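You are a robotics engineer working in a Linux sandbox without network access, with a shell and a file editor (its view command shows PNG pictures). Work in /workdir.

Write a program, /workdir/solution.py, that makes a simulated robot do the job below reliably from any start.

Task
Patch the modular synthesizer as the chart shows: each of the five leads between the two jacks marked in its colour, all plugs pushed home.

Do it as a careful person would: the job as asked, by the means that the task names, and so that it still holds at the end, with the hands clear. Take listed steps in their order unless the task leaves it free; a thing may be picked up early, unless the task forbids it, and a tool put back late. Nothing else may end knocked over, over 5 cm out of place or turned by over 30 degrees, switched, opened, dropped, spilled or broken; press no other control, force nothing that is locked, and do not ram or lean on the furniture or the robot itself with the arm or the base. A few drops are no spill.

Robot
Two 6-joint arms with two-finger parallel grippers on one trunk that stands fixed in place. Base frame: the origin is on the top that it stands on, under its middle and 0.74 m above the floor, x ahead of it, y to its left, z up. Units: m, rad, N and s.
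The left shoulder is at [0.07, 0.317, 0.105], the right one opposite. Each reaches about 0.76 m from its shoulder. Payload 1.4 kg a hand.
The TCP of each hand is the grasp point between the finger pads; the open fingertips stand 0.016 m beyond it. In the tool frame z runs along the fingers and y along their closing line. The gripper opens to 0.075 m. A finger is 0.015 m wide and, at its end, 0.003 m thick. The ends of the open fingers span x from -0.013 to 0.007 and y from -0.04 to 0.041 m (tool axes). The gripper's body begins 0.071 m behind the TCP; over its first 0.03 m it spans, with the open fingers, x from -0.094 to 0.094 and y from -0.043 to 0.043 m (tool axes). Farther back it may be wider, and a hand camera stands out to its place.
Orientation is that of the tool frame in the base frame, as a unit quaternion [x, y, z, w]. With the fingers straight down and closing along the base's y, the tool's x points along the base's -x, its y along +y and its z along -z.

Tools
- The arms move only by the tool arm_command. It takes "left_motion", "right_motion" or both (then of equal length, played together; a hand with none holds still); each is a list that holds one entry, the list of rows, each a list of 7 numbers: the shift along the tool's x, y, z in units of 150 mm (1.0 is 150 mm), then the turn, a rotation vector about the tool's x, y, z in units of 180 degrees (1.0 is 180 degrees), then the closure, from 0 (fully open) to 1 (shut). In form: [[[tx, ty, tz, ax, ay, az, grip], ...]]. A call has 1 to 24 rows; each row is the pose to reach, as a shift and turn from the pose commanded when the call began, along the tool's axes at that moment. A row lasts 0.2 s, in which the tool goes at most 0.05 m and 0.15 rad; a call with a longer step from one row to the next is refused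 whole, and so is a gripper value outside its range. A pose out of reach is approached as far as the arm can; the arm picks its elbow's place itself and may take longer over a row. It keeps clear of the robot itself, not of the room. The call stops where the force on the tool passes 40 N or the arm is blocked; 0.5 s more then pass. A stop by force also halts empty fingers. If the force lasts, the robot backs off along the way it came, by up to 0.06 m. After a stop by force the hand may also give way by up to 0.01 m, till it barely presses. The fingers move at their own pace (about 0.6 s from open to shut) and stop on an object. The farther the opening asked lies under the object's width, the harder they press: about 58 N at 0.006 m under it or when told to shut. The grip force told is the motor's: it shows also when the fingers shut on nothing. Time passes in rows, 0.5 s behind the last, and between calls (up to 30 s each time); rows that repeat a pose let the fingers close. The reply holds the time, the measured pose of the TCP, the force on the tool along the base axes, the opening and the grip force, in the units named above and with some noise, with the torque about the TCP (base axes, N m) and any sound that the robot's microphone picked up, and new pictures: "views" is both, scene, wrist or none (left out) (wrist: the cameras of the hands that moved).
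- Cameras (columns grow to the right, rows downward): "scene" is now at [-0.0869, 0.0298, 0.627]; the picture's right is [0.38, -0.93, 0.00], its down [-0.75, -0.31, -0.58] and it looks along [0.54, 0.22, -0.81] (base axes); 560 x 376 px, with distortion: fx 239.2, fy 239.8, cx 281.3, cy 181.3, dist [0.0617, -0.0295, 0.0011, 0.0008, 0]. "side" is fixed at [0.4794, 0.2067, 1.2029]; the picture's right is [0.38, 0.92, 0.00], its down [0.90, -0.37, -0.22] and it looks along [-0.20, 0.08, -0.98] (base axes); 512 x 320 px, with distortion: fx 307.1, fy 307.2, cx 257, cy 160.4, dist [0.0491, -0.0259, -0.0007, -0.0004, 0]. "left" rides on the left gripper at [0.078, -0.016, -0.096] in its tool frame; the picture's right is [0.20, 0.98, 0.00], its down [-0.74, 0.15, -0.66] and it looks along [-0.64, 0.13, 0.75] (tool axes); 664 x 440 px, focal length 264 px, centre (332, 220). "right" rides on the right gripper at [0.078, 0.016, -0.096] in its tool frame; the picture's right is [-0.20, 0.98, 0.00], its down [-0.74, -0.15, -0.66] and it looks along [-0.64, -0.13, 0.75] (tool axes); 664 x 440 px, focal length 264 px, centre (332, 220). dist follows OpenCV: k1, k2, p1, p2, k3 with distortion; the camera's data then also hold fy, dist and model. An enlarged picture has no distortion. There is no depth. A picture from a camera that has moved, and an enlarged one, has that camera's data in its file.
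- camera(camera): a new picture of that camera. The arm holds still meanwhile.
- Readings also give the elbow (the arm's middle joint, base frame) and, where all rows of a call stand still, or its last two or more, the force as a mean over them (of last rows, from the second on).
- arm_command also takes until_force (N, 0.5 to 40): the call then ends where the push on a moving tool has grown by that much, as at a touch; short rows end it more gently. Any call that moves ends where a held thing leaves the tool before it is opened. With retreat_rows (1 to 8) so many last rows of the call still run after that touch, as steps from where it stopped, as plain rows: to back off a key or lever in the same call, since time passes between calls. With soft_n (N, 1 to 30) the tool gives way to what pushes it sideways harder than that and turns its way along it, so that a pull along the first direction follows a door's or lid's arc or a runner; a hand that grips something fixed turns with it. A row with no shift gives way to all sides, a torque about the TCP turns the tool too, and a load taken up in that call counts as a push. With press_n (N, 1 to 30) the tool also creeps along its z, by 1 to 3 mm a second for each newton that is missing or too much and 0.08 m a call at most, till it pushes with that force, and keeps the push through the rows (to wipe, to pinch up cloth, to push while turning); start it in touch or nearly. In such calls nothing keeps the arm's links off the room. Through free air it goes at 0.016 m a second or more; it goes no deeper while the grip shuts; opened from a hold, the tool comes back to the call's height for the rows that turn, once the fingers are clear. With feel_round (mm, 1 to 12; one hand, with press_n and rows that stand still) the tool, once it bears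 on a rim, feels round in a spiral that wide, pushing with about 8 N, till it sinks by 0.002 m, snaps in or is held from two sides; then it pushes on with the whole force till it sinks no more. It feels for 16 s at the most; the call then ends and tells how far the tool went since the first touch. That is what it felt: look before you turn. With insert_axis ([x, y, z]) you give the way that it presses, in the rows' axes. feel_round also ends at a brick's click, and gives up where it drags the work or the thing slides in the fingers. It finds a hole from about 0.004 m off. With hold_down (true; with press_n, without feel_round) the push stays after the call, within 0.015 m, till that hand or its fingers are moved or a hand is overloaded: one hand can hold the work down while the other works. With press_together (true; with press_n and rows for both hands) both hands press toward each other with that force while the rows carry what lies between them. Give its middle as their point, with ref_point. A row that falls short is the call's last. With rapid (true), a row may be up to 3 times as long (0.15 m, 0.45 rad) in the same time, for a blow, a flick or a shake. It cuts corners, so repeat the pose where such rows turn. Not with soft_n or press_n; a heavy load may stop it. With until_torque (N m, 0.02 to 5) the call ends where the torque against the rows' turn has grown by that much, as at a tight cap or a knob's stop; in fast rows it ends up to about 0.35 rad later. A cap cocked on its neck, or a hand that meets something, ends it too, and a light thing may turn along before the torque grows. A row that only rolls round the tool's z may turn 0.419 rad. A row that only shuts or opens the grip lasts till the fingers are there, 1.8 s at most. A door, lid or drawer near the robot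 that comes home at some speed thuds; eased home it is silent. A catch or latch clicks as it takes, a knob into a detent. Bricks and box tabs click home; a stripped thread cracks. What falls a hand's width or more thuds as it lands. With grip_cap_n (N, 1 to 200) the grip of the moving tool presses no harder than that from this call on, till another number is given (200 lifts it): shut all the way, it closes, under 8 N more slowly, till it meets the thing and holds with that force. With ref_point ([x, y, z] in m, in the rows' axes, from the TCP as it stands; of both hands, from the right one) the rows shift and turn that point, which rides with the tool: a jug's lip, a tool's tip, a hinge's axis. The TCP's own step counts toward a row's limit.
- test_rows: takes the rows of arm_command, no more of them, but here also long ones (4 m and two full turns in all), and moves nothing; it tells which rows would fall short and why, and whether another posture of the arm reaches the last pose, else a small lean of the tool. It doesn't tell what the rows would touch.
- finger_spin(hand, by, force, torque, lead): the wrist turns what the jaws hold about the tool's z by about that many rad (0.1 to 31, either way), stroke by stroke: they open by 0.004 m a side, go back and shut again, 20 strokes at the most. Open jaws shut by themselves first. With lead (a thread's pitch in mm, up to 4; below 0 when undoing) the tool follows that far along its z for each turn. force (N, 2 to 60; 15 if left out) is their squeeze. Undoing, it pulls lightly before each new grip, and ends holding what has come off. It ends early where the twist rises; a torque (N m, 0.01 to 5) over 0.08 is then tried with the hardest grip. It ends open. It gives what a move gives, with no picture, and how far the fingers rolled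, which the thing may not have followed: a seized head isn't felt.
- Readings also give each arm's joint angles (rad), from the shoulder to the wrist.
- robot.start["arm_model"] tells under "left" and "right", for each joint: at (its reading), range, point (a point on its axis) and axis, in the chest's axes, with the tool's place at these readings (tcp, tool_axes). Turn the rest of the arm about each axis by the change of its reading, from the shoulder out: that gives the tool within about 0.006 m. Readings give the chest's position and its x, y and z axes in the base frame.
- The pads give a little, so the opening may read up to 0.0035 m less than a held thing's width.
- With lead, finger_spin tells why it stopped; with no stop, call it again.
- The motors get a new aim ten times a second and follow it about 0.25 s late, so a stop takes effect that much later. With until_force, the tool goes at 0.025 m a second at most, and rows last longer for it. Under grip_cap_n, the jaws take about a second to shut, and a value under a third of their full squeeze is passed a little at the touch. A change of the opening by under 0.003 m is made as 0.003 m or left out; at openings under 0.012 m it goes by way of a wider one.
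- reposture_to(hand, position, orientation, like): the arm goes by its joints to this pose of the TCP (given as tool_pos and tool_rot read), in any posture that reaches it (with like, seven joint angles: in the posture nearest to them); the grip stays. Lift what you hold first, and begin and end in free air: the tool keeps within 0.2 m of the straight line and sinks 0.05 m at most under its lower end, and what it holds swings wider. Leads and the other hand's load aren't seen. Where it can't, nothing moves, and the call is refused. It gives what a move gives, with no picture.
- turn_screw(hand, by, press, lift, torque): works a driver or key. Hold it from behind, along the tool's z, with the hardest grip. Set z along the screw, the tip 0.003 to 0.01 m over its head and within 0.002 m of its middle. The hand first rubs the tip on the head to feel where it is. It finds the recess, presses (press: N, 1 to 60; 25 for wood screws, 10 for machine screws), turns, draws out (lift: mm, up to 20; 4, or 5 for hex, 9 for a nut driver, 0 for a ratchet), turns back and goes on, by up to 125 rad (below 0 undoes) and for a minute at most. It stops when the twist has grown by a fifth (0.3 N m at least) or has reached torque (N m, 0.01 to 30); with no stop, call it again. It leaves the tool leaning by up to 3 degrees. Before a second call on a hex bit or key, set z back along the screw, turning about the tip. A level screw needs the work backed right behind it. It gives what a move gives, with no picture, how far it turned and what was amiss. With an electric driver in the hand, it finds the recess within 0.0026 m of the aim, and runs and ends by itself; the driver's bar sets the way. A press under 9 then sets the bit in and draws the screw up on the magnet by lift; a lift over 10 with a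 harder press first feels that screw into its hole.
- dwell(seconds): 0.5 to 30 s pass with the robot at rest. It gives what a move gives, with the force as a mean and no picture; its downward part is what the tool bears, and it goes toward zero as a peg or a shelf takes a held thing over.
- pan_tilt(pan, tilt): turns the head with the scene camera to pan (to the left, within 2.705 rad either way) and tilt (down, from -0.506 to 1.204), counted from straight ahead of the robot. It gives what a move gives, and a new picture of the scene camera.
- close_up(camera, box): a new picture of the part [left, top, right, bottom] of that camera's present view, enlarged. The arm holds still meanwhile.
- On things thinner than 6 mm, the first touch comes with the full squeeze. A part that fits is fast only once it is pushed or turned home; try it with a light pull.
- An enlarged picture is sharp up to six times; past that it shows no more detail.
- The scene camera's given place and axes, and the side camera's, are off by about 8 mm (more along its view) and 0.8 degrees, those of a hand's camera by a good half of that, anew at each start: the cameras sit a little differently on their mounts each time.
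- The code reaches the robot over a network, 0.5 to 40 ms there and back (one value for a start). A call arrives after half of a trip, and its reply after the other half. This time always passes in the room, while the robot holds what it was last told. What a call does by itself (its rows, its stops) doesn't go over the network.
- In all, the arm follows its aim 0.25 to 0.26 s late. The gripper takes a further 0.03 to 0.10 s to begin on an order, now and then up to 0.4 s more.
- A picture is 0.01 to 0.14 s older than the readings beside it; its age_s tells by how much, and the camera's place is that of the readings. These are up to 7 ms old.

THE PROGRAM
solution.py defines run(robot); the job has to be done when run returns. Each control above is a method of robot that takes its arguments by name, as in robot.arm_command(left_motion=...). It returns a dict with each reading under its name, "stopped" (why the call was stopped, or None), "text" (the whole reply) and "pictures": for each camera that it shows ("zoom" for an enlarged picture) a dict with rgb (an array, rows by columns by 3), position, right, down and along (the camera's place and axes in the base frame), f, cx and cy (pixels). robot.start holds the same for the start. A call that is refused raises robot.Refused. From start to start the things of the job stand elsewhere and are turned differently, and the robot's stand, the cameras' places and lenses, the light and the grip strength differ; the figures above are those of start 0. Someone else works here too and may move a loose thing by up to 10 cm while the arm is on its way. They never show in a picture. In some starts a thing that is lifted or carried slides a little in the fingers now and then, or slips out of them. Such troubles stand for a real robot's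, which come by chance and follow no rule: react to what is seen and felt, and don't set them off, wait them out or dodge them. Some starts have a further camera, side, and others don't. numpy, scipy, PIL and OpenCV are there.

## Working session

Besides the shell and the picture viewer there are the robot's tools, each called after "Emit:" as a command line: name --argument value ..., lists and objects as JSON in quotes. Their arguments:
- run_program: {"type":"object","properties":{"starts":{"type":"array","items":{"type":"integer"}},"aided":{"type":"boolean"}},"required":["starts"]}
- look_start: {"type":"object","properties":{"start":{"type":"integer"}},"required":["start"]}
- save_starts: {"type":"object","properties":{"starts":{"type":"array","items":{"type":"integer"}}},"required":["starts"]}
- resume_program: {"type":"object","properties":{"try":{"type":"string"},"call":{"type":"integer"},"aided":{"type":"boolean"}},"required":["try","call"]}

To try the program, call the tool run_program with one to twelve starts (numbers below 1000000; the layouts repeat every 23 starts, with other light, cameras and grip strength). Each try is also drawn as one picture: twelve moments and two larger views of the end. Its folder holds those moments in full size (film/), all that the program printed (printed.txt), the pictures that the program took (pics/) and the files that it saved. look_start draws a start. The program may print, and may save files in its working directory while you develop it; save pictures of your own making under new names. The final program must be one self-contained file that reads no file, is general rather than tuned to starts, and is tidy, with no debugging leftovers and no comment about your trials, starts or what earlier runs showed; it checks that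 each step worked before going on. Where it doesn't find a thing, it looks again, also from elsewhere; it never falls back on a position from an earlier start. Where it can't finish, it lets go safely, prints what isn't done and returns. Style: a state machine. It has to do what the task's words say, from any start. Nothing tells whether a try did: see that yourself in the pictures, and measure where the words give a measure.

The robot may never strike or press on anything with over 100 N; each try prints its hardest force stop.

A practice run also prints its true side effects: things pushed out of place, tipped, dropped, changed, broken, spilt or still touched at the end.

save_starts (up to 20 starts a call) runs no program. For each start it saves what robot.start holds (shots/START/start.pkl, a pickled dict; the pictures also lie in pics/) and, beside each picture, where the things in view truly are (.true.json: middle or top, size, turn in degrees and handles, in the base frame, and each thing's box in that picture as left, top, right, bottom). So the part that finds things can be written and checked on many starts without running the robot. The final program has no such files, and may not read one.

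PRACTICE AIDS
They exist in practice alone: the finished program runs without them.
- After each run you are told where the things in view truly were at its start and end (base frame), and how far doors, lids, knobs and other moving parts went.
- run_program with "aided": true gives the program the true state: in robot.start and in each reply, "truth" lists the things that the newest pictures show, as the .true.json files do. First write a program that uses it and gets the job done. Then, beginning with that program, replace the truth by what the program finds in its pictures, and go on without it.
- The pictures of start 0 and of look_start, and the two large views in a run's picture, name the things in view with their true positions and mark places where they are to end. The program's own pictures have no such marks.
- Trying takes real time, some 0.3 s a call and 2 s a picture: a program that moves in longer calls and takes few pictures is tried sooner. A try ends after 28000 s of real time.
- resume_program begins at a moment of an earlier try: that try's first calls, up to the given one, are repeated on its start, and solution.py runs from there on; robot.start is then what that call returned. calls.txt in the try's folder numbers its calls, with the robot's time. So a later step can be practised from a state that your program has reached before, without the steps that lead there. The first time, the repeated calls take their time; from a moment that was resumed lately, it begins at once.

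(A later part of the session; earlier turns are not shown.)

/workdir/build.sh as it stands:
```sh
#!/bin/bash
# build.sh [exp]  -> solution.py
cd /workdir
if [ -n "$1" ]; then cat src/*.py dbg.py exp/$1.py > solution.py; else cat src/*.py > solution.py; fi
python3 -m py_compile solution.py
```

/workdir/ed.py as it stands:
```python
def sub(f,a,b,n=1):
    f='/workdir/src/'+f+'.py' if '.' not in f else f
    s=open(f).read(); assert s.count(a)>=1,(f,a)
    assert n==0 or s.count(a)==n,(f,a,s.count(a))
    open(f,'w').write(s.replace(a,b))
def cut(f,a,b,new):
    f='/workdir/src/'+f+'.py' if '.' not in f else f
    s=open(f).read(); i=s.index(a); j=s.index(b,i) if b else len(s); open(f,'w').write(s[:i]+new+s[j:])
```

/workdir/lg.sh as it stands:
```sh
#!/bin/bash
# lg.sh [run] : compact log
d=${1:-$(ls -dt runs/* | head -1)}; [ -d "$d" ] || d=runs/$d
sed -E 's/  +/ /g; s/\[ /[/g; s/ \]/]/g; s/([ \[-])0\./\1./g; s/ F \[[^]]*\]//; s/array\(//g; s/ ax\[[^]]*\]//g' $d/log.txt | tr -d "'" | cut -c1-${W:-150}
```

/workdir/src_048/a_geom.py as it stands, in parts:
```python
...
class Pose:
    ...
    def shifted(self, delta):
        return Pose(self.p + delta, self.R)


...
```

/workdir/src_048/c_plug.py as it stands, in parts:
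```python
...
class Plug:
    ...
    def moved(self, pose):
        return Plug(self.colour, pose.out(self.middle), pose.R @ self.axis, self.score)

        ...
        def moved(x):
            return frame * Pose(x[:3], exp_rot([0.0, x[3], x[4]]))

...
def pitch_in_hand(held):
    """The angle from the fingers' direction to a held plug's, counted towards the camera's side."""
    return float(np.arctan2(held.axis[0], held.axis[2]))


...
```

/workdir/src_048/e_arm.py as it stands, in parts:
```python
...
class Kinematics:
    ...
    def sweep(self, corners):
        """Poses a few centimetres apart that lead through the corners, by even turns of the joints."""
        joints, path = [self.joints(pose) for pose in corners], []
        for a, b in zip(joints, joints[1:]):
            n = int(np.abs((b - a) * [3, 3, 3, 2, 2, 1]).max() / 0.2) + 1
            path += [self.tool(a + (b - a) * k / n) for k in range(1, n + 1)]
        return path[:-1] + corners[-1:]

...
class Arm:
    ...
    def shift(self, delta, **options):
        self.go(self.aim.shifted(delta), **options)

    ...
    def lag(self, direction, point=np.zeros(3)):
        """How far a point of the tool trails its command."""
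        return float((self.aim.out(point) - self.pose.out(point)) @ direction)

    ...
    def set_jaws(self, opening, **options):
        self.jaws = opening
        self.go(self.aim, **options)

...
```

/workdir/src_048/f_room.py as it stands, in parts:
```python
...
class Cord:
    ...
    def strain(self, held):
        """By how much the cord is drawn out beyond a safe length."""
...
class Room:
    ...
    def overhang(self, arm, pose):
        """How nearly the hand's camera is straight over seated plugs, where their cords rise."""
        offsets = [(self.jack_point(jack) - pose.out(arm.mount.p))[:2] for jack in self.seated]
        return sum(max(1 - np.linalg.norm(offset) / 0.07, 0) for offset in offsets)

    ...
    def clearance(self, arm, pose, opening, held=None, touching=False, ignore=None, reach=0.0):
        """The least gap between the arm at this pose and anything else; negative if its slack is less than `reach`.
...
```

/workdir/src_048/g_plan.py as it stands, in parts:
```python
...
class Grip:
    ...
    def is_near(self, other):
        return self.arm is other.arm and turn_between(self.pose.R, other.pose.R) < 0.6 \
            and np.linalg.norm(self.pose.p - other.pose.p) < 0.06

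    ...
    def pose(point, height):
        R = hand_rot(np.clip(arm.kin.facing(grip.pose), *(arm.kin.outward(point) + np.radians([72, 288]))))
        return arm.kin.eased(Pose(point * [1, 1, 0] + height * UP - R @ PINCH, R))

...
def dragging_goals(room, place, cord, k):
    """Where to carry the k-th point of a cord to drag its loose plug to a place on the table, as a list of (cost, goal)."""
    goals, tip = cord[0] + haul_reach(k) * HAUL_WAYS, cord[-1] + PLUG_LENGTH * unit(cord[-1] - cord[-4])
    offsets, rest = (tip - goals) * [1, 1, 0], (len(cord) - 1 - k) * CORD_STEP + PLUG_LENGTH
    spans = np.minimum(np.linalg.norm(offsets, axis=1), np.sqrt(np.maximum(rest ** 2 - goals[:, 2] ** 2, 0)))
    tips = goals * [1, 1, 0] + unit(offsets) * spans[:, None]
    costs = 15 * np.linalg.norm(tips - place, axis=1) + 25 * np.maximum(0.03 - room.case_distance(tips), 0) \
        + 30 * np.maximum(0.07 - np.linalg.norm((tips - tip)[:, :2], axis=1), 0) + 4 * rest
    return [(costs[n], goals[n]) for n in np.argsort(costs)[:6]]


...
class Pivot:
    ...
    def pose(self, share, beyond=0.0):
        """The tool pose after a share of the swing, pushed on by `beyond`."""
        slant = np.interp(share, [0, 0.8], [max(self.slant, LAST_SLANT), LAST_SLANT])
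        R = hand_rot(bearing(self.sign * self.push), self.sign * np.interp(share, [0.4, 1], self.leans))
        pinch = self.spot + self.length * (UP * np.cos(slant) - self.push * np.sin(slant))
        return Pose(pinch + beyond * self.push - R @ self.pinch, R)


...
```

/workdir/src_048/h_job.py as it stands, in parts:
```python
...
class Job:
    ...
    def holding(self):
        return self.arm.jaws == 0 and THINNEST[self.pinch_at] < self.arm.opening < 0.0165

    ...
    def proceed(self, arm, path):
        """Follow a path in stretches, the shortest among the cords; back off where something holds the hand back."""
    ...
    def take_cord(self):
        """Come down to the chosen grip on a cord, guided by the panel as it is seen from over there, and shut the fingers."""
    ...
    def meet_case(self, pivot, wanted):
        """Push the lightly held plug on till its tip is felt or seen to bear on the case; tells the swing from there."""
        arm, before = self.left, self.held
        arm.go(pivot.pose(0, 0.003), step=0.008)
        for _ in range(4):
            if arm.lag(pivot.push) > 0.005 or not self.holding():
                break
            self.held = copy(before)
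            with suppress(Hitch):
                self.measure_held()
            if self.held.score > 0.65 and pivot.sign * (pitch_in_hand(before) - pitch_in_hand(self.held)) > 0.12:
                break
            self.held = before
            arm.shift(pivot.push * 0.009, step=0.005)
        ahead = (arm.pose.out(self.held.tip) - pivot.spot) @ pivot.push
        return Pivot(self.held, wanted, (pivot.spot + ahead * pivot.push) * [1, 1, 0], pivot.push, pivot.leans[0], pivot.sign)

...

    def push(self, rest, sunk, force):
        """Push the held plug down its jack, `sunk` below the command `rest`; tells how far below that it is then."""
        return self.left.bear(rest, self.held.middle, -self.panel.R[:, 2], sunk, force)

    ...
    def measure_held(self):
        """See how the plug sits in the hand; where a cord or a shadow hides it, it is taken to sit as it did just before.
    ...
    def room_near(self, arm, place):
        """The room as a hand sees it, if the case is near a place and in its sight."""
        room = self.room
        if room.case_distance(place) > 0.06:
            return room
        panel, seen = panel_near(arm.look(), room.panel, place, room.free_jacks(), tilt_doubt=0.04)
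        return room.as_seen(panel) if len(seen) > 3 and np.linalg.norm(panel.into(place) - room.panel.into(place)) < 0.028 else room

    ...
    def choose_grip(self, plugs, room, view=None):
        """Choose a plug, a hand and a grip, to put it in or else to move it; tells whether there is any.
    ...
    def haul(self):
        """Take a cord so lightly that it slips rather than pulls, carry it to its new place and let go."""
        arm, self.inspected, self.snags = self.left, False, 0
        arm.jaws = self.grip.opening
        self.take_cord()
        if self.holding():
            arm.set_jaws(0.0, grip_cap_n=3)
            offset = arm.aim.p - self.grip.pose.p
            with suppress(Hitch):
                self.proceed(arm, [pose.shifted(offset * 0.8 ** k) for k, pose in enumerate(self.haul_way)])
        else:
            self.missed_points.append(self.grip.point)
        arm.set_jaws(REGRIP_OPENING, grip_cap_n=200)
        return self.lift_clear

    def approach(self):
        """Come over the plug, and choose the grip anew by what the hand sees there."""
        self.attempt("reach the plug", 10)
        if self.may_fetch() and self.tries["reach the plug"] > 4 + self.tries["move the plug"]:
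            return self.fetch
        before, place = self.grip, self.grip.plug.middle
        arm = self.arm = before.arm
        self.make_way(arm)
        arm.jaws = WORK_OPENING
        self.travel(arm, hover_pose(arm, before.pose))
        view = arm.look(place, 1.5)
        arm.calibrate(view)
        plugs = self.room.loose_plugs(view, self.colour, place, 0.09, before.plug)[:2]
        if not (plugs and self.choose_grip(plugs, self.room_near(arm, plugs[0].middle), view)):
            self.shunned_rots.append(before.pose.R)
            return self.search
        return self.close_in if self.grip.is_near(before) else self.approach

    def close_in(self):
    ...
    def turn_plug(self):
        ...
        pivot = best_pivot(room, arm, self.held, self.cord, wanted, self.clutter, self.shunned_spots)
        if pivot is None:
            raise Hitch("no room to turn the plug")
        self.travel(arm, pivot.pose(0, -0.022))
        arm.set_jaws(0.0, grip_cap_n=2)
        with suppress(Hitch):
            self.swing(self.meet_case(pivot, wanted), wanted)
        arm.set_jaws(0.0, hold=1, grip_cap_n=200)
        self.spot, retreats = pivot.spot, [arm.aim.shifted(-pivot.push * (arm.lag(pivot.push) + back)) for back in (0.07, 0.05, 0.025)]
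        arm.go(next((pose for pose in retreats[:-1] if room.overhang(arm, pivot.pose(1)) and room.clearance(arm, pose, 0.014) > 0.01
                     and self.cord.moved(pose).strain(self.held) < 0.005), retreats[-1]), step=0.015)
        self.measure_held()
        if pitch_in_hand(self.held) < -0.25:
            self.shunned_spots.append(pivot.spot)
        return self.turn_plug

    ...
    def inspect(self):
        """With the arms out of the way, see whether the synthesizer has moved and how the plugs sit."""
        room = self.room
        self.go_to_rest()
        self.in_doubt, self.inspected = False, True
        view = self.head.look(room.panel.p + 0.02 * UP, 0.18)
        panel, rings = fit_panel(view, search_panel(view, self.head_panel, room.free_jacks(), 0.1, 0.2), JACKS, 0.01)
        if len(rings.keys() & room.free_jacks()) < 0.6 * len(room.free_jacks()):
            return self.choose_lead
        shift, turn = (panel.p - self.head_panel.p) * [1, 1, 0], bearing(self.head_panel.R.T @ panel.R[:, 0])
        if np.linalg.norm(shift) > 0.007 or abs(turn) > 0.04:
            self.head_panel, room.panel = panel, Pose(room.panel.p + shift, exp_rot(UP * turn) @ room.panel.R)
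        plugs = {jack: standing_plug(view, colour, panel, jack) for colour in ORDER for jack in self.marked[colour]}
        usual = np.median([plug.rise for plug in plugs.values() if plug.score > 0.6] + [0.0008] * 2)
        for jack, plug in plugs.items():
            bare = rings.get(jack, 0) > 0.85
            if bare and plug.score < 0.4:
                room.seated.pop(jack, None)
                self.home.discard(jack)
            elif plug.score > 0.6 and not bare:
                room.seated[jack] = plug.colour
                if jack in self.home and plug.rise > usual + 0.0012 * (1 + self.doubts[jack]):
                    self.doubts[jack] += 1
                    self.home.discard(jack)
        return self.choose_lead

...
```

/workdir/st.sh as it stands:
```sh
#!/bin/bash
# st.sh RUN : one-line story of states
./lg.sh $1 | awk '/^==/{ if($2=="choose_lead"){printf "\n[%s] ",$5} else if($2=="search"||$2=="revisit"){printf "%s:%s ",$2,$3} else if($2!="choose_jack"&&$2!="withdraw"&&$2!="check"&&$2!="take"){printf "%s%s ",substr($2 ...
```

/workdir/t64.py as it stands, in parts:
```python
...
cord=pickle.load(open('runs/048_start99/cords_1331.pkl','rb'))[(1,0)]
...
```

```bash
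cd /workdir; cat dbg.py; cat exp/full.py; cat resm.sh seg.sh s2.sh; ls exp; cat pic.py
```

```text
np.set_printoptions(precision=4,suppress=True,linewidth=220)
_LOG=open('log.txt','w')
def log(*a):
    print(*a,file=_LOG); _LOG.flush()
def things(r,name): return [t for t in r.get('truth',[]) if t['name']==name]
def extra(a): return [l.replace('hand out of reach, approached as far as the arm can','OOR')[:130] for l in a.reply['text'].split('\n') if not l.startswith(('left_','right_','chest','head ','time','stops so far')) and 'joints allow' not in l]
def say(a,tag=''):
    log('   ',a.side[0],tag,'t%.1f'%a.reply['time'],'p',a.pose.p.round(3),'z',a.pose.R[:,2].round(2),'f%d'%np.degrees(bearing(a.pose.R[:,0])),'err',np.round((a.pose.p-a.aim.p)*1e3,1),'F',np.array(a.reply[a.side+'_contact_force']),'o',a.opening,a.reply[a.side+'_grip_force'],*extra(a))
def true_panel(c,yaw):
    R=exp_rot(UP*np.radians(yaw+90)); return Pose(np.array([c[0],c[1],PANEL_Z])+R@[-0.028,0,0],R)
def ps(p): return None if p is None else '%s %s ax%s dir%d pitch%d s%.2f'%(p.colour,p.middle.round(4),p.axis.round(2),np.degrees(bearing(p.axis)),np.degrees(pitch_in_hand(p)),p.score)
_N=[0]; _LIMIT=[2000]
class Spy:
    def __init__(s,r): s.r=r; s.start=r.start; s.Refused=r.Refused; s.time=0
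    def __getattr__(s,n):
        def f(**k):
            if _N[0]>_LIMIT[0]: raise SystemError('call budget')
            rep=getattr(s.r,n)(**k); _N[0]+=1; s.time=rep.get('time',s.time)
            for c,p in (rep.get('pictures') or {}).items():
                log('      pic call',_N[0],n,k.get('camera',''),*[(t['name'][0],t['centre'],t['tilt']) for t in rep.get('truth',[]) if 'plug' in t['name'] and t['name'].startswith(str(_JOB[0].colour if _JOB else ''))])
            return rep
        return f
_JOB=[]
def _wrap(owner,name,show):
    f=owner[name] if isinstance(owner,dict) else getattr(owner,name)
    def g(*a,**k):
        r=f(*a,**k); show(r,*a,**k); return r
    g.__name__=name
    if isinstance(owner,dict): owner[name]=g
    else: setattr(owner,name,g)
_wrap(Arm,'follow',lambda r,a,*x,**k: say(a,'T' if k.get('turn')==0.145 else ''))
_wrap(Room,'loose_plugs',lambda r,*a,**k: log('      loose',[ps(p) for p in r]))
_wrap(Room,'route',lambda r,*a,**k: log('      route',r[0] and len(r[0]),'gap %.3f'%r[1],'top %.2f'%max(p.p[2] for p in r[0] or [a[2]])))
_wrap(globals(),'held_plug',lambda r,*a,**k: log('      held',ps(r),'tip',r.tip))
_wrap(globals(),'fit_panel',lambda r,*a,**k: log('      panel',r[0].p,np.degrees(log_rot(r[0].R)).round(1),len(r[1]),*([{k:round(float(v),2) for k,v in r[1].items()}] if len(a[2])==15 and a[3]==0.01 and _JOB[0].room.seated else [])))
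_wrap(globals(),'best_drop',lambda r,*a,**k: log('      drop',r and ps(a[2].moved(r))))
_wrap(globals(),'best_pivot',lambda r,*a,**k: log('      pivot',r and (r.spot.round(3),'push',int(np.degrees(bearing(r.push))),'slant',int(np.degrees(r.slant)),np.degrees(r.leans).round(),'L%.3f'%r.length,'strain %.3f w%d'%(a[3].moved(r.pose(0,-0.022)).strain(a[2]),np.degrees(a[3].moved(r.pose(0,-0.022)).winding)))))
_wrap(globals(),'best_stance',lambda r,*a,**k: log('      stance',a[5],'r%.3f'%a[1].kin.radius(a[2].out(jack_place(a[5]))),'pitch%d'%np.degrees(pitch_in_hand(a[3])),'%.2f'%r[0],r[1] is not None and int(np.degrees(bearing(r[1][:,0])))))
_wrap(globals(),'standing_plug',lambda r,*a,**k: log('      standing',a[3],'rise %.4f s%.2f'%(r.rise,r.score)))
_wrap(Job,'tip_over_jack',lambda r,j: log('      tip',(r*1e3).round(1),'tilt',np.degrees((j.left.pose.R@j.held.axis)@j.panel.R)[:2].round(1),'k%.1f'%(j.farther[2]*1e3)))
_wrap(Arm,'settle',lambda r,a: log('      settle'))
_wrap(globals(),'lookout',lambda r,*a: log('      lookout',a[2].round(2),r and r.p.round(2)))
_wrap(Arm,'reaches',lambda r,*a: r or log('      unreachable'))
_wrap(Job,'choose_grip',lambda r,j,*a,**k: log('      grip',r and (j.grip.arm.side,j.grip.to_insert,j.grip.at,np.round(np.array(j.grip.gaps)*1e3).tolist(),ps(j.grip.plug),j.grip.pose.R[:,2].round(2),int(np.degrees(bearing(j.grip.pose.R[:,0]))))))
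import pickle,io,base64,zlib,types
class _P(pickle.Pickler):
    def persistent_id(s,o):
        if isinstance(o,Spy): return 'robot'
        if isinstance(o,type) and globals().get(o.__name__) is o and o.__name__ in _OWN: return o.__name__
        if isinstance(o,np.ndarray) and o.size>50000: return 'big'
_OWN=('Job','Arm','Head','Room','Pose','View','Plug','Kinematics','Cord','Grip')
def snapshot(job,name):
    b=io.BytesIO(); _P(b).dump((job,name,_N[0])); open('state_%d_%s.pkl'%(_N[0],name),'wb').write(b.getvalue())
def restore(robot,blob):
    spy=Spy(robot); spy.time=robot.start.get('time',0)
    class U(pickle.Unpickler):
        def persistent_load(s,i): return spy if i=='robot' else None if i=='big' else globals()[i]
    job,name,_N[0]=U(io.BytesIO(zlib.decompress(base64.b64decode(blob)))).load(); _JOB[:]=[job]
    for a in job.room.arms: a.__dict__.setdefault('calibrated',False)
    for k in ('shunned_rots','shunned_spots','missed_points'): job.__dict__.setdefault(k,[])
    job.__dict__.setdefault('hauls',Counter())
    return job,getattr(job,name)
def drive(job,state,until=None,hook=None,calls=1500):
    _JOB[:]=[job]; _LIMIT[0]=_N[0]+calls
    while state:
        snapshot(job,state.__name__)
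        log('==',state.__name__,job.colour,'call',_N[0],'t%.0f'%job.robot.time)
        name=state.__name__; t0=__import__('time').process_time()
        try: state=state()
        except (Hitch,job.robot.Refused) as e:
            t='SNAG' if isinstance(e,Snag) else str(e).replace('stopped in ','').replace('(left hand)','')
            log('HITCH',t); state=job.after(e)
        t0=__import__('time').process_time()-t0
        if t0>4: log('      cpu %.0f'%t0)
        if hook: hook(job,name)
        if until and until(job,name): break
    print('seated',len(job.room.seated),'home',len(job.home),'hitches',sum(job.hitches.values()))
def peek(job,name):
    if name=='lift_clear':
        job.head.look(job.room.panel.out([0.03,0,0.04]),0.24)
def jac(kin,q):
    p=kin.tool(q); J=np.zeros((6,6))
    for i in range(6):
        d=kin.tool(q+1e-5*np.eye(6)[i]); J[:,i]=np.r_[d.p-p.p,log_rot(d.R@p.R.T)]/1e-5
    return J
def jlog(a):
    q=np.array(a.reply[a.side+'_joint angles'])[[0,1,3,4,5,6]]; qm=a.kin.joints(a.pose); qc=a.kin.joints(a.aim)
    tau=jac(a.kin,qm).T@np.r_[a.force,a.reply[a.side+'_moment']]
    log('      J dq',((qc-qm)*1e3).round(1),'tau',tau.round(2),'M',a.reply[a.side+'_moment'],'qerr',((q-qm)*1e3).round(0))
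_wrap(Job,'meet_case',lambda r,j,p,w: log('      wall %.1f slant %d'%((r.spot-p.spot)@p.push*1e3,np.degrees(r.slant))))
_wrap(Job,'room_near',lambda r,j,a,p: r is j.room or log('      drift',((j.room.panel.into(p)-r.panel.into(p))*1e3).round(0)))
_wrap(globals(),'fingers_offset',lambda r,*a: log('      fingers',r is not None and (r*1e3).round(1)))
def _cords(r,j,d):
    pickle.dump({k:v for k,v in r.items()},open('cords_%d.pkl'%_N[0],'wb'))
    log('      cords',*['%s%s n%d r%.3f'%(j.room.seated[k][0],k,len(c),min(j.left.kin.radius(p)+(p[2]>FOOT_HEIGHT) for p in c)) for k,c in r.items()])
_wrap(Job,'trace_cords',_cords)
_wrap(globals(),'best_haul',lambda r,*a: log('      haul',r[0] and (r[0].point.round(3),r[0].plug.axis.round(2),np.round(np.array(r[0].gaps)*1e3),r[0].pose.R[:,2].round(2),int(np.degrees(bearing(r[0].pose.R[:,0]))),len(r[1]),r[1][-1].p.round(3),int(np.degrees(bearing(r[1][-1].R[:,0]))))))
def run(robot):
    job=Job(Spy(robot)); drive(job,job.survey,hook=peek,until=lambda j,n: sum(j.hitches.values())>=22 or j.setbacks>14,calls=2800); job.report()
#!/bin/bash
# resm.sh EXP RUN:CALL ... : resume program for several moments (picks the snapshot by the robot's time)
cd /workdir
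e=$1; shift
cat src/*.py dbg.py > solution.py
python3 - "$@" >> solution.py <<'P'
import glob,zlib,base64,sys,os,re
B={}
for a in sys.argv[1:]:
    run,call=a.split(':')
    f=sorted(glob.glob('runs/%s/state_%s_*.pkl'%(run,call)),key=os.path.getmtime)[-1]
    t=[float(l.split()[1]) for l in open('runs/%s/calls.txt'%run) if l.split() and l.split()[0]==call][0]
    print(f,t,file=sys.stderr); B[t]=base64.b64encode(zlib.compress(open(f,'rb').read()))
print('BLOBS=%r'%B)
print("def resumed(robot): return restore(robot,BLOBS[min(BLOBS,key=lambda t:abs(t-robot.start['time']))])")
P
cat exp/$e.py >> solution.py
python3 -m py_compile solution.py
#!/bin/bash
# seg.sh RUN FROM TO : log between state headers with these call numbers
./lg.sh $1 | awk -v a=$2 -v b=$3 '/^==/{f=($5>=a&&$5<b)} f' | grep -v "${X:-route\|pic call}"
#!/bin/bash
./st.sh $1 | sed 's/search://g; s/appr clos/ac/g; s/alig ente regr pres lift/OK/g; s/ carr / /g; s/reco lift/rl/g' | tr '\n' ' ' | sed 's/ \+/ /g'; echo
_cords41.py
e1.py
e2.py
e3.py
e4.py
e5.py
e6.py
e7.py
fc.py
feel1.py
first.py
full.py
haul.py
haul2.py
haul3.py
hook1.py
pa.py
pb.py
pc.py
piv3.py
pr.py
rest.py
short.py
sync1.py
tr.py
two.py
views.py
# pic.py cols scale RUN:call[,call..] ...  -> v/a.png with the first picture at or after each call
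import sys,glob,re,cv2,os
from mont import mont
def table(run):
    calls=[int(m.group(1)) for m in re.finditer(r'pic call (\d+)',open('runs/%s/log.txt'%run).read())]
    files=sorted((f for f in glob.glob('runs/%s/pics/*.png'%run) if not os.path.basename(f).startswith('000')),key=lambda f:int(os.path.basename(f).split('_')[0]))
    if len(calls)!=len(files): print('mismatch',len(calls),len(files)); files=files[-len(calls):]
    return list(zip(calls,files))
if __name__=='__main__':
    ims=[]
    for a in sys.argv[3:]:
        run,cs=a.split(':'); T=table(run)
        for c in cs.split(','):
            k,f=next((k,f) for k,f in T if k>=int(c)); i=cv2.imread(f); print(k,f)
            cv2.putText(i,'%s c%d'%(run[-7:],k),(3,22),0,0.8,(0,255,255),2); ims.append(i)
    cv2.imwrite('v/a.png',mont(ims,int(sys.argv[1]),float(sys.argv[2])))
```

```bash
cd /workdir; W=200 ./seg.sh 048_start105 615 680 | head -90
```

```text
== press green call 616 t601
 l t602.3 p [.276 .146 .108] z [.02 -.07 -1.] f87 err [6.2 -.6 14.9] o .0124 57.2
 l t603.4 p [.277 .146 .098] z [. -.07 -1.] f87 err [11.4 -.9 14.9] o .0124 56.9 heard: snap
 l t604.9 p [.276 .146 .098] z [.01 -.08 -1.] f87 err [14.9 -1.7 31.4] o .0124 57.4
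 l t607.4 p [.277 .147 .099] z [.01 -.07 -1.] f88 err [1.8 .4 -3.7] o .0124 57.2
== check green call 620 t607
 l t608.4 p [.276 .148 .099] z [.01 -.06 -1.] f88 err [.8 .8 -3.7] o .0264 .1
 panel [.2429 .2727 .0669] [-.1 -.9 -4.6] 4
 standing (4, 0) rise -.0007 s0.99
== withdraw green call 622 t608
== lift_clear green call 622 t608
 l T t609.3 p [.275 .148 .121] z [.01 -.07 -1.] f88 err [.1 .6 -1.6] o .0264 .0
 l T t610.0 p [.275 .148 .142] z [.01 -.07 -1.] f88 err [.1 .8 -.4] o .0264 .0
 l T t610.7 p [.275 .149 .163] z [.01 -.07 -1.] f88 err [-.2 1.9 .4] o .0264 .0
 l T t611.4 p [.275 .149 .182] z [.04 -.1 -.99] f88 err [.4 1.6 -1.2] o .0264 .1
 l T t612.1 p [.275 .149 .202] z [.09 -.13 -.99] f87 err [.2 1.7 -1.] o .0264 .1
== choose_lead green call 628 t612
== search blue call 628 t612
 loose [blue [.2612 -.0859 .0052] dir65 pitch89 s0.98, blue [.2247 -.0716 .0051] dir68 pitch90 s0.96]
 grip (left, True, .051, [10.0, 10.0], blue [.2612 -.0859 .0052] dir65 pitch89 s0.98, [., ., -1.]), 65)
== approach blue call 629 t612
 l T t614.7 p [.276 .148 .224] z [.16 -.2 -.97] f87 err [-.3 2.3 -.6] o .0334 .0
 l T t615.4 p [.276 .147 .245] z [.23 -.26 -.94] f86 err [-.4 1.7 -1.7] o .0334 .1
 l T t616.1 p [.275 .149 .269] z [.31 -.33 -.89] f84 err [-.3 1.8 -.8] o .0334 .0
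 l T t618.2 p [.299 .024 .203] z [.12 -.2 -.97] f76 err [.6 2.4 -.8] o .0334 .0
 l T t620.3 p [.261 -.085 .082] z [. -. -1.] f65 err [.1 2.7 1.6] o .0334 .0
 loose [blue [.247 -.0834 .008] dir63 pitch98 s1.00, blue [.284 -.102 .0076] dir59 pitch99 s0.99]
 grip (left, True, .051, [10.0, 10.0], blue [.247 -.0834 .008] dir63 pitch98 s1.00, [., ., -1.]), 63)
== close_in blue call 635 t620
 l t622.0 p [.247 -.083 .035] z [-. . -1.] f64 err [.5 2. -2.8] o .0334 .0
 loose [blue [.2459 -.0846 .0105] dir63 pitch98 s0.90, blue [.2826 -.1024 .0112] dir59 pitch97 s0.81]
 l t623.3 p [.246 -.083 .035] z [-. .01 -1.] f64 err [.4 2.5 -2.7] o .0334 .2
 l t624.0 p [.247 -.086 .04] z [. -. -1.] f63 err [2.1 2.3 .2] o .0334 .3
== take blue call 639 t624
 l t625.4 p [.247 -.087 .021] z [.01 -.01 -1.] f63 err [2. 1.6 7.1] o .0334 .0
 l t626.1 p [.246 -.087 .022] z [.01 -.01 -1.] f63 err [1.5 1.5 3.1] o .0334 .1
 l t627.4 p [.247 -.088 .022] z [.01 -.02 -1.] f63 err [2.5 .2 3.1] o .0126 56.8
 l T t628.3 p [.246 -.084 .079] z [. . -1.] f63 err [.7 1.4 -1.8] o .0124 57.0
== choose_jack blue call 643 t628
 held blue [.0035 .0004 .0116] dir0 pitch92 s0.83 tip [.051 . .0097]
== turn_plug blue call 644 t628
 pivot ([.228, .102, .031]), push, 90, slant, 62, [-30., 7.]), L0.053, strain .000 w7)
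 l T t630.4 p [.25 -.07 .082] z [-.02 -.07 -1.] f68 err [-.4 .5 -3.4] o .0124 57.4
 l T t631.3 p [.252 -.058 .085] z [-.03 -.13 -.99] f71 err [. 1.7 -2.9] o .0124 56.9
 l T t632.0 p [.251 -.052 .085] z [-.03 -.15 -.99] f72 err [-.4 1. -3.3] o .0124 56.8
 l T t632.7 p [.251 -.046 .085] z [-.03 -.18 -.98] f74 err [-.5 .4 -3.] o .0124 57.2
 l T t633.5 p [.25 -.04 .085] z [-.03 -.21 -.98] f75 err [-2. .5 -3.1] o .0124 56.7
 l T t634.2 p [.25 -.032 .085] z [-.03 -.24 -.97] f77 err [-1. .8 -2.4] o .0124 57.7
 l T t634.9 p [.249 -.026 .084] z [-.03 -.26 -.96] f78 err [-1. .8 -2.7] o .0124 56.9
 l T t635.6 p [.248 -.018 .084] z [-.03 -.29 -.96] f79 err [-1. .9 -1.9] o .0124 57.1
 l T t636.3 p [.246 -.011 .082] z [-.03 -.32 -.95] f81 err [-.7 .8 -2.5] o .0124 56.9
 l T t637.0 p [.245 -.004 .081] z [-.03 -.34 -.94] f82 err [-.5 .3 -2.1] o .0124 57.0
 l T t637.7 p [.243 .004 .078] z [-.02 -.37 -.93] f83 err [-.2 1. -2.4] o .0124 57.0
 l T t638.4 p [.24 .013 .075] z [-.02 -.39 -.92] f84 err [-.7 2.1 -2.9] o .0124 57.2
 l T t639.1 p [.237 .019 .074] z [-.02 -.42 -.91] f86 err [-.6 1.1 -1.7] o .0124 56.8
 l T t639.8 p [.234 .026 .071] z [-.01 -.45 -.89] f87 err [-.2 .4 -1.6] o .0124 57.0
 l T t640.5 p [.23 .033 .067] z [-. -.47 -.88] f88 err [-.7 .2 -2.2] o .0124 57.1
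 l T t641.2 p [.226 .042 .063] z [. -.49 -.87] f90 err [-1.6 .9 -1.5] o .0124 56.4
 l t642.5 p [.226 .042 .063] z [. -.49 -.87] f89 err [-1.5 .8 -1.6] o .0132 6.0
 l t644.3 p [.226 .062 .066] z [-. -.52 -.86] f89 err [-.7 -4.2 .6] o .0132 5.4
 held blue [.0033 -.0003 .0053] dir-1 pitch110 s0.36 tip [.0479 -.0017 -.0111]
 l t646.5 p [.227 .065 .069] z [-. -.54 -.84] f89 err [.1 -9.8 4.5] o .0132 5.2
 wall .7 slant 62
 l t647.7 p [.228 .069 .078] z [-. -.53 -.85] f89 err [1.1 -8.4 .] o .0132 5.9
 l t649.3 p [.229 .078 .088] z [. -.44 -.9] f89 err [2. -7. 2.] o .0132 4.8
 l t650.6 p [.229 .084 .092] z [.01 -.23 -.97] f89 err [1.8 -8.3 .4] o .0134 5.1
 l t651.9 p [.229 .088 .092] z [. -.03 -1.] f89 err [1.7 -7.2 -2.1] o .0134 5.0
 l t652.8 p [.23 .088 .09] z [-. .09 -1.] f89 err [2.5 -6. -4.2] o .0134 5.6
 held blue [-.0018 -.0006 .0141] dir0 pitch8 s0.88 tip [.0049 -.0005 .0611]
 l t653.9 p [.23 .088 .09] z [. .09 -1.] f89 err [2.5 -6. -4.1] o .0124 57.3
 l t655.7 p [.238 .027 .084] z [-.02 .14 -.99] f87 err [10.4 9.1 -11.] o .0124 56.5
 held blue [-.0033 . .0184] dir0 pitch10 s0.83 tip [.0051 . .0651]
== turn_plug blue call 673 t656
 stance (3, 0) r0.222 pitch10 .21 87
 stance (3, 0) r0.222 pitch7 .21 87
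== carry blue call 673 t656
 l T t657.5 p [.247 .013 .098] z [.02 .05 -1.] f87 err [16.5 .9 -24.6] o .0124 57.2
 l T t658.4 p [.237 .019 .087] z [. .11 -.99] f88 err [10.1 .8 -7.2] o .0124 57.5
 settle
HITCH SNAG
== recover blue call 676 t659
 l t659.9 p [.239 .021 .085] z [-. .11 -.99] f87 err [2. 1.9 -2.2] o .0124 56.6
 l T t660.6 p [.242 .02 .09] z [-. .11 -.99] f87 err [4.8 .5 -12.5] o .0124 57.3
 l T t661.5 p [.241 .021 .085] z [-. .11 -.99] f87 err [3.8 2.3 -2.4] o .0124 56.7
 settle
HITCH SNAG
```

```bash
cd /workdir; for s in 97 111; do ./s2.sh 048_start$s | cut -c1-1500; echo; done; ./lg.sh 048_start111 | grep -n "^== approach\| grip (\|drift" | awk 'NR<200' | cut -c1-200 | tail -50
```

```text
surv [4] yellow ac turn24 turn45 take53 OK [80] yellow ac turn104 turn126 take147 OK [179] purple ac lay_191 ac turn220 turn242 take258 OK [292] purple ac turn309 turn328 <<row 3 : the held thing left >> rl [333] insp [341] purple ac turn389 turn410 take453 alig ente feel back take468 OK [500] green ac turn526 turn550 take565 alig ente feel back take580 OK [610] green appr appr appr appr appr fetc haul lift [717] green ac turn757 turn804 take835 OK [864] blue ac turn880 turn911 take930 OK [962] blue ac turn986 turn1027 take1047 OK [1079] red ac turn1100 turn1124 take1136 OK [1169] red ac <<row 1 : the held thing left >> rl [1209] insp [1213] red ac turn1237 turn1271 take1299 OK [1332] insp [1347] tidy fini 

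surv [5] yellow ac lay_48 ac turn71 turn84 take91 OK [122] yellow ac turn137 turn157 take174 OK [208] purple ac lay_220 ac turn255 turn276 take290 OK [326] purple ac turn352 turn377 take403 alig ente regr pres free lift [473] revisit:purple regr pres free lift [546] revisit:purple regr pres lift [582] green ac turn611 turn638 take653 OK [685] green appr appr appr appr appr fetc haul lift [783] green ac turn843 turn878 take898 OK [931] blue ac turn949 turn974 take988 OK [1018] blue ac turn1043 turn1073 take1087 OK [1127] red ac turn1151 turn1174 take1189 OK [1220] red ac turn1246 turn1271 take1287 OK [1322] insp [1337] tidy fini 

79: grip (right, False, .051, [10.0, 10.0], yellow [.2765 -.1719 .0068] dir91 pitch-89 s0.71, [., ., -1.]), 91)
81:== approach yellow call 38 t68
86: grip (right, False, .051, [10.0, 10.0], yellow [.2911 -.1686 .0113] dir90 pitch-29 s0.95, [., ., -1.]), 90)
111: grip (left, True, .051, [10.0, 10.0], yellow [.2183 -.022 .007] dir135 pitch-90 s1.00, [-.1 , .1 , -.99]), 135)
112:== approach yellow call 57 t94
120: grip (left, True, .051, [10.0, 10.0], yellow [.2098 -.0495 .0119] dir140 pitch-91 s0.98, [-.11, .09, -.99]), 140)
225: grip (left, True, .051, [10.0, 10.0], yellow [.1701 -.0744 .0084] dir-109 pitch-119 s0.95, [-.04, -.13, -.99]), 74)
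226:== approach yellow call 123 t160
233: grip (left, True, .051, [10.0, 10.0], yellow [.1588 -.0919 .019] dir-108 pitch-104 s0.83, [-.03, -.13, -.99]), 75)
363: grip (right, False, .051, [10.0, 10.0], purple [.4709 -.1998 .0067] dir106 pitch-78 s0.95, [.21, -.23, -.95]), 104)
364:== approach purple call 209 t249
370: grip (right, False, .051, [10.0, 10.0], purple [.4839 -.1984 .0086] dir101 pitch-87 s0.99, [.29, -.08, -.95]), 98)
405: grip (left, True, .051, [10.0, 10.0], purple [.1598 -.0266 .007] dir143 pitch-90 s1.00, [-.22, .16, -.96]), 143)
406:== approach purple call 239 t283
416: grip (left, True, .051, [10.0, 10.0], purple [.1478 -.0632 .0141] dir131 pitch-113 s0.99, [-.09, .1 , -.99]), 131)
543: grip (left, True, .051, [10.0, 10.0], purple [.3177 .01 .0088] dir-17 pitch99 s0.95, [.28, .32, -.9]), 154)
544:== approach purple call 327 t359
565: grip (left, True, .051, [10.0, 10.0], purple [.3144 -.0022 .0072] dir-16 pitch95 s0.98, [.35, .15, -.92]), 154)
894: grip (left, True, .051, [10.0, 10.0], green [.4336 .5405 .0079] dir-102 pitch-98 s1.00, [., ., -1.]), -102)
895:== approach green call 595 t601
904: grip (left, True, .051, [10.0, 10.0], green [.4277 .5466 .0047] dir-102 pitch-108 s0.97, [., ., -1.]), -102)
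1036: grip (left, True, .051, [10.0, 10.0], green [.2424 .4043 .0371] dir159 pitch-141 s0.90, [.27, -.33, -.9]), -28)
1037:== approach green call 692 t694
1044: drift [5. 21. 3.]
1045: grip (left, True, .051, [10.0, 10.0], green [.2386 .4063 .0385] dir159 pitch-141 s0.91, [. , -.43, -.9]), -68)
1046:== approach green call 695 t697
1053: grip (left, True, .051, [10.0, 10.0], green [.2408 .4016 .0318] dir159 pitch-141 s0.90, [.27, -.33, -.9]), -29)
1054:== approach green call 698 t700
1062: drift [5. 21. 3.]
1063: grip (left, True, .051, [10.0, 10.0], green [.2382 .4062 .038] dir159 pitch-141 s0.90, [. , -.43, -.9]), -68)
1064:== approach green call 702 t703
1072: grip (left, True, .051, [10.0, 10.0], green [.2411 .4014 .0318] dir159 pitch-141 s0.89, [.27, -.33, -.9]), -29)
1073:== approach green call 706 t707
1194: grip (left, True, .051, [10.0, 10.0], green [.1245 .4112 .0032] dir162 pitch-92 s0.99, [-.35, -.15, -.92]), -25)
1195:== approach green call 797 t797
1235: grip (left, True, .051, [10.0, 10.0], green [.1151 .4216 .0055] dir164 pitch-99 s0.88, [-.3 , -.04, -.95]), -21)
1376: grip (left, True, .051, [10.0, 10.0], blue [.2909 -.0862 .0073] dir15 pitch96 s0.97, [.27, .07, -.96]), 15)
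1377:== approach blue call 932 t916
1390: grip (left, True, .051, [10.0, 10.0], blue [.284 -.1 .0064] dir18 pitch91 s1.00, [.26, .09, -.96]), 18)
1509: grip (left, True, .051, [10.0, 10.0], blue [.1878 .017 .0359] dir-56 pitch154 s0.82, [-.14, .24, -.96]), 119)
1510:== approach blue call 1019 t996
1529: grip (left, True, .051, [10.0, 10.0], blue [.1811 .0014 .0333] dir-60 pitch153 s0.88, [-.15, .23, -.96]), 123)
1685: grip (left, True, .051, [10.0, 10.0], red [.2793 .5736 .0032] dir-64 pitch89 s1.00, [.12, -.25, -.96]), -64)
1686:== approach red call 1138 t1104
1693: grip (left, True, .051, [10.0, 10.0], red [.2342 .5686 .0039] dir-63 pitch95 s1.00, [.12, -.25, -.96]), -63)
1821: grip (left, True, .051, [10.0, 10.0], red [.333 .4749 .0071] dir34 pitch88 s1.00, [.24, .14, -.96]), -149)
1822:== approach red call 1227 t1188
1833: grip (left, True, .051, [10.0, 10.0], red [.3398 .4643 .0084] dir34 pitch85 s0.98, [.12, .07, -.99]), -149)
```

```bash
cd /workdir; ./lg.sh 048_start97 | awk '/^==/{f=($5>=610&&$5<660)} f' | grep  "^== \| grip (\|drift\|panel" | cut -c1-200;  ./lg.sh 048_start111 | awk '/^==/{f=($5>=690&&$5<710)} f' | grep  "^== \| grip (\|drift\|panel" | cut -c1-200
```

```text
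== choose_lead green call 610 t638
== search green call 610 t638
 grip (left, True, .051, [10.0, 10.0], green [.2744 .4826 .0361] dir152 pitch-140 s0.89, [.23, -.36, -.9]), -35)
== approach green call 619 t648
 panel [.2061 .3022 .0587] [1.9 1.4 -1.9] 7
 drift [-3. 8. -3.]
 grip (left, True, .051, [10.0, 10.0], green [.2738 .4796 .0345] dir152 pitch-140 s0.93, [-.05, -.42, -.9]), -75)
== approach green call 623 t652
 panel [.2094 .3023 .063] [-.3 .2 -1.3] 3
 grip (left, True, .051, [10.0, 10.0], green [.2738 .4804 .0293] dir150 pitch-140 s0.92, [.22, -.36, -.9]), -37)
== approach green call 627 t654
 panel [.2061 .3029 .0585] [2.1 1.4 -1.6] 5
 drift [-4. 9. -3.]
 grip (left, True, .051, [10.0, 10.0], green [.2735 .4804 .0345] dir152 pitch-140 s0.90, [-.05, -.42, -.9]), -75)
== approach green call 632 t658
 panel [.2092 .3021 .0626] [-.4 .2 -1.5] 3
 grip (left, True, .051, [10.0, 10.0], green [.2745 .4801 .0293] dir150 pitch-140 s0.92, [.22, -.36, -.9]), -37)
== approach green call 637 t661
== fetch green call 637 t661
 panel [.2054 .3165 .0644] [3.4 . -1.6] 8
 panel [.2107 .3144 .0616] [3. -.7 -1.7] 8
 panel [.2147 .3104 .0681] [2.4 -1.7 -1.8] 9
 panel [.2183 .3077 .0649] [1.8 -2.2 -1.7] 10
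 panel [.2135 .2872 .0712] [-1.1 -1.2 -1.1] 6
 panel [.2149 .2891 .0684] [-.4 -1.4 -1.1] 6
 panel [.2166 .295 .0709] [. -1.3 -.7] 8
 panel [.2175 .2969 .0676] [.6 -.9 -.9] 8
== approach green call 692 t694
 panel [.2106 .2232 .0594] [2.6 -1.6 5.9] 6
 drift [5. 21. 3.]
 grip (left, True, .051, [10.0, 10.0], green [.2386 .4063 .0385] dir159 pitch-141 s0.91, [. , -.43, -.9]), -68)
== approach green call 695 t697
 panel [.2126 .218 .0605] [-.5 -1.4 5.7] 3
 grip (left, True, .051, [10.0, 10.0], green [.2408 .4016 .0318] dir159 pitch-141 s0.90, [.27, -.33, -.9]), -29)
== approach green call 698 t700
 panel [.2108 .2229 .0595] [2.6 -1.6 5.9] 6
 drift [5. 21. 3.]
 grip (left, True, .051, [10.0, 10.0], green [.2382 .4062 .038] dir159 pitch-141 s0.90, [. , -.43, -.9]), -68)
== approach green call 702 t703
 panel [.2131 .2177 .0606] [-.5 -1.4 5.8] 3
 grip (left, True, .051, [10.0, 10.0], green [.2411 .4014 .0318] dir159 pitch-141 s0.89, [.27, -.33, -.9]), -29)
== approach green call 706 t707
== fetch green call 706 t707
 panel [.2149 .2304 .0673] [3. -2.4 4.8] 8
 panel [.2183 .2266 .0638] [2.4 -3. 4.6] 9
 panel [.2204 .2172 .0726] [.7 -3.4 4.6] 9
 panel [.2216 .2115 .0694] [-.2 -3.4 4.5] 9
 panel [.2027 .1846 .0739] [-4.5 -.2 4.7] 7
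 panel [.2076 .1867 .0695] [-3.9 -1. 5.] 10
 panel [.2143 .1929 .0763] [-3.4 -2. 4.9] 7
 panel [.2189 .1972 .0708] [-2.3 -2.6 5.3] 7
```

```bash
cd /workdir; cat > /tmp/e1.py <<'E'
exec(open('/workdir/ed.py').read())
cut('h_job','        self.spot, retreats = pivot.spot,','        self.measure_held()\n        if pitch_in_hand(self.held) < -0.25','''        self.spot = pivot.spot
        self.leave_case(pivot)
''')
sub('h_job','''    def push(self, rest, sunk, force):''','''    def leave_case(self, pivot):
        """Draw the swung plug back from the case; where the hand may have come up under a cord, the way that it came."""
        arm, room = self.left, self.room
        arm.shift(-pivot.push * (arm.lag(pivot.push) + 0.01), step=0.015)
        way = arm.kin.sweep([arm.aim, pivot.pose(0.4, -0.025), pivot.pose(0.4, -0.1)]) if room.overhang(arm, pivot.pose(1)) else []
        way = list(takewhile(lambda pose: room.clearance(arm, pose, 0.014) > 0 and self.cord.moved(pose).strain(self.held) < 0.005, way))
        self.proceed(arm, way or [arm.aim.shifted(-0.015 * pivot.push)])

    def push(self, rest, sunk, force):''')
sub('h_job','''        if not (plugs and self.choose_grip(plugs, self.room_near(arm, plugs[0].middle), view)):
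            self.shunned_rots.append(before.pose.R)
            return self.search
        return self.close_in if self.grip.is_near(before) else self.approach
''','''        found = plugs and self.choose_grip(plugs, self.room_near(arm, plugs[0].middle), view)
        if found and self.grip.is_near(before):
            return self.close_in
        if not found or np.linalg.norm(self.grip.point - before.point) < 0.02:
            self.shunned_rots.append(before.pose.R)
        return self.approach if found else self.search
''')
sub('h_job','''            bare = rings.get(jack, 0) > 0.85
''','''            bare = rings.get(jack, 0) > 0.85 and not (plug.score > 0.75 and plug.rise > 0.008)
''')
sub('h_job','''        self.take_cord()
        if self.holding():
            arm.set_jaws(0.0, grip_cap_n=3)''','''        self.take_cord()
        self.tried_points.append(self.grip.point)
        if self.holding():
            arm.set_jaws(0.0, grip_cap_n=3)''')
sub('h_job','''        else:
            self.missed_points.append(self.grip.point)
''','')
sub('h_job','missed_points','tried_points',0)
sub('g_plan','''        + 30 * np.maximum(0.07 - np.linalg.norm((tips - tip)[:, :2], axis=1), 0) + 4 * rest
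''','''        + 30 * np.maximum(0.07 - np.linalg.norm((tips - tip)[:, :2], axis=1), 0) \\
        + 10 * rest + 8 * np.linalg.norm((goals - place)[:, :2], axis=1)
''')
sub('/workdir/dbg.py',"'missed_points'","'tried_points'")
E
python3 /tmp/e1.py; ./build.sh; diff -r src src_048 | head -100; cat t64.py; cat t63.py
```

```text
diff -r src/g_plan.py src_048/g_plan.py
175,176c175
<         + 30 * np.maximum(0.07 - np.linalg.norm((tips - tip)[:, :2], axis=1), 0) \
<         + 10 * rest + 8 * np.linalg.norm((goals - place)[:, :2], axis=1)
---
>         + 30 * np.maximum(0.07 - np.linalg.norm((tips - tip)[:, :2], axis=1), 0) + 4 * rest
diff -r src/h_job.py src_048/h_job.py
40c40
<         self.hauls, self.tried_points, self.haul_way = Counter(), [], None
---
>         self.hauls, self.missed_points, self.haul_way = Counter(), [], None
174,181d173
<     def leave_case(self, pivot):
<         """Draw the swung plug back from the case; where the hand may have come up under a cord, the way that it came."""
<         arm, room = self.left, self.room
<         arm.shift(-pivot.push * (arm.lag(pivot.push) + 0.01), step=0.015)
<         way = arm.kin.sweep([arm.aim, pivot.pose(0.4, -0.025), pivot.pose(0.4, -0.1)]) if room.overhang(arm, pivot.pose(1)) else []
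<         way = list(takewhile(lambda pose: room.clearance(arm, pose, 0.014) > 0 and self.cord.moved(pose).strain(self.held) < 0.005, way))
<         self.proceed(arm, way or [arm.aim.shifted(-0.015 * pivot.push)])
< 
307c299
<         self.grip, self.haul_way = best_haul(self.room, self.left, cords, aims, self.tried_points)
---
>         self.grip, self.haul_way = best_haul(self.room, self.left, cords, aims, self.missed_points)
394d385
<         self.tried_points.append(self.grip.point)
399a391,392
>         else:
>             self.missed_points.append(self.grip.point)
416,419c409
<         found = plugs and self.choose_grip(plugs, self.room_near(arm, plugs[0].middle), view)
<         if found and self.grip.is_near(before):
<             return self.close_in
<         if not found or np.linalg.norm(self.grip.point - before.point) < 0.02:
---
>         if not (plugs and self.choose_grip(plugs, self.room_near(arm, plugs[0].middle), view)):
421c411,412
<         return self.approach if found else self.search
---
>             return self.search
>         return self.close_in if self.grip.is_near(before) else self.approach
507,508c498,500
<         self.spot = pivot.spot
<         self.leave_case(pivot)
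---
>         self.spot, retreats = pivot.spot, [arm.aim.shifted(-pivot.push * (arm.lag(pivot.push) + back)) for back in (0.07, 0.05, 0.025)]
>         arm.go(next((pose for pose in retreats[:-1] if room.overhang(arm, pivot.pose(1)) and room.clearance(arm, pose, 0.014) > 0.01
>                      and self.cord.moved(pose).strain(self.held) < 0.005), retreats[-1]), step=0.015)
749c741
<             bare = rings.get(jack, 0) > 0.85 and not (plug.score > 0.75 and plug.rise > 0.008)
---
>             bare = rings.get(jack, 0) > 0.85
from dev import *
job=snap('048_start99',1293,'fetch'); room=job.room; arm=job.left
import glob
print(room.panel.p, room.chart.p)
for f in sorted(glob.glob('runs/048_start99/cords_*.pkl')):
    c=pickle.load(open(f,'rb'))[(1,0)]; print(f,len(c)); print(c[::3].T.round(3))
cord=pickle.load(open('runs/048_start99/cords_1331.pkl','rb'))[(1,0)]
for k in range(9,50,2):
    for gaps,_ in pad_gaps(CORD_AT)[:2]:
        g=cord_grip(arm,cord[k],unit(cord[k+2]-cord[k-2]),gaps); e,p=best_grip(room,g)
        if p: print(k,cord[k].round(3),gaps[0],'%.2f'%e,p.R[:,2].round(2),int(np.degrees(bearing(p.R[:,0]))))
from dev import *
import glob,re
rows=[]
for d in sorted(sum((glob.glob('runs/%s_*'%r) for r in sys.argv[1:]),[])):
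    run=d[5:]; L=open(d+'/log.txt').read().split('\n')
    H=[i for i,l in enumerate(L) if l.startswith('==')]
    for a,b in zip(H,H[1:]+[len(L)]):
        st=L[a].split(); piv=[l for l in L[a:b] if l.strip().startswith('pivot (')]
        if st[1]!='turn_plug' or not piv: continue
        try: job=snap(run,int(st[4]),'turn_plug')
        except Exception as e: continue
        v=[float(x) for x in re.findall(r'-?\d+\.?\d*',piv[0])]
        spot=np.array(v[:3]); room=job.room
        rowsm=[re.match(r'    l (T)? t([\d.]+) p \[(.*?)\] z \[(.*?)\] f(-?\d+) err \[(.*?)\] F \[(.*?)\]',l) for l in L[a:b]]
        rowsm=[m for m in rowsm if m]
        if not rowsm: continue
        last=rowsm[-1]
        sign=1 if abs(wrap(np.radians(float(last.group(5))-v[3])))<1.5 else -1
        p=Pivot(job.held,0.1,spot*[1,1,0],heading(np.radians(v[3])),np.radians(v[5]),sign)
        oh=room.overhang(job.left,p.pose(1))
        c0,c1=(room.panel.into(p.pose(s).out(job.left.mount.p)) for s in (0,1))
        nxt=' '.join(l.split()[1] if l.startswith('==') else 'HITCH' for l in L[b-2:b+12] if l.startswith(('==','HITCH')))
        F=np.array([float(x) for x in last.group(7).split()])
        if oh>0 or np.hypot(*F[:2])>8 or (c0[2]<0.07 and room.cord_distance(room.panel.out(c0)[None])[0]<0):
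            print(run[-8:],st[2],st[4],len(room.seated),'fix' if job.cord.fixed else '   ','sign',sign,'spot',room.panel.into(spot)[:2].round(2),'push%d lean%d'%(v[3],v[5]),'oh%.2f'%oh,'cam',c0.round(3),c1.round(3),'F',F.round(),nxt)
```

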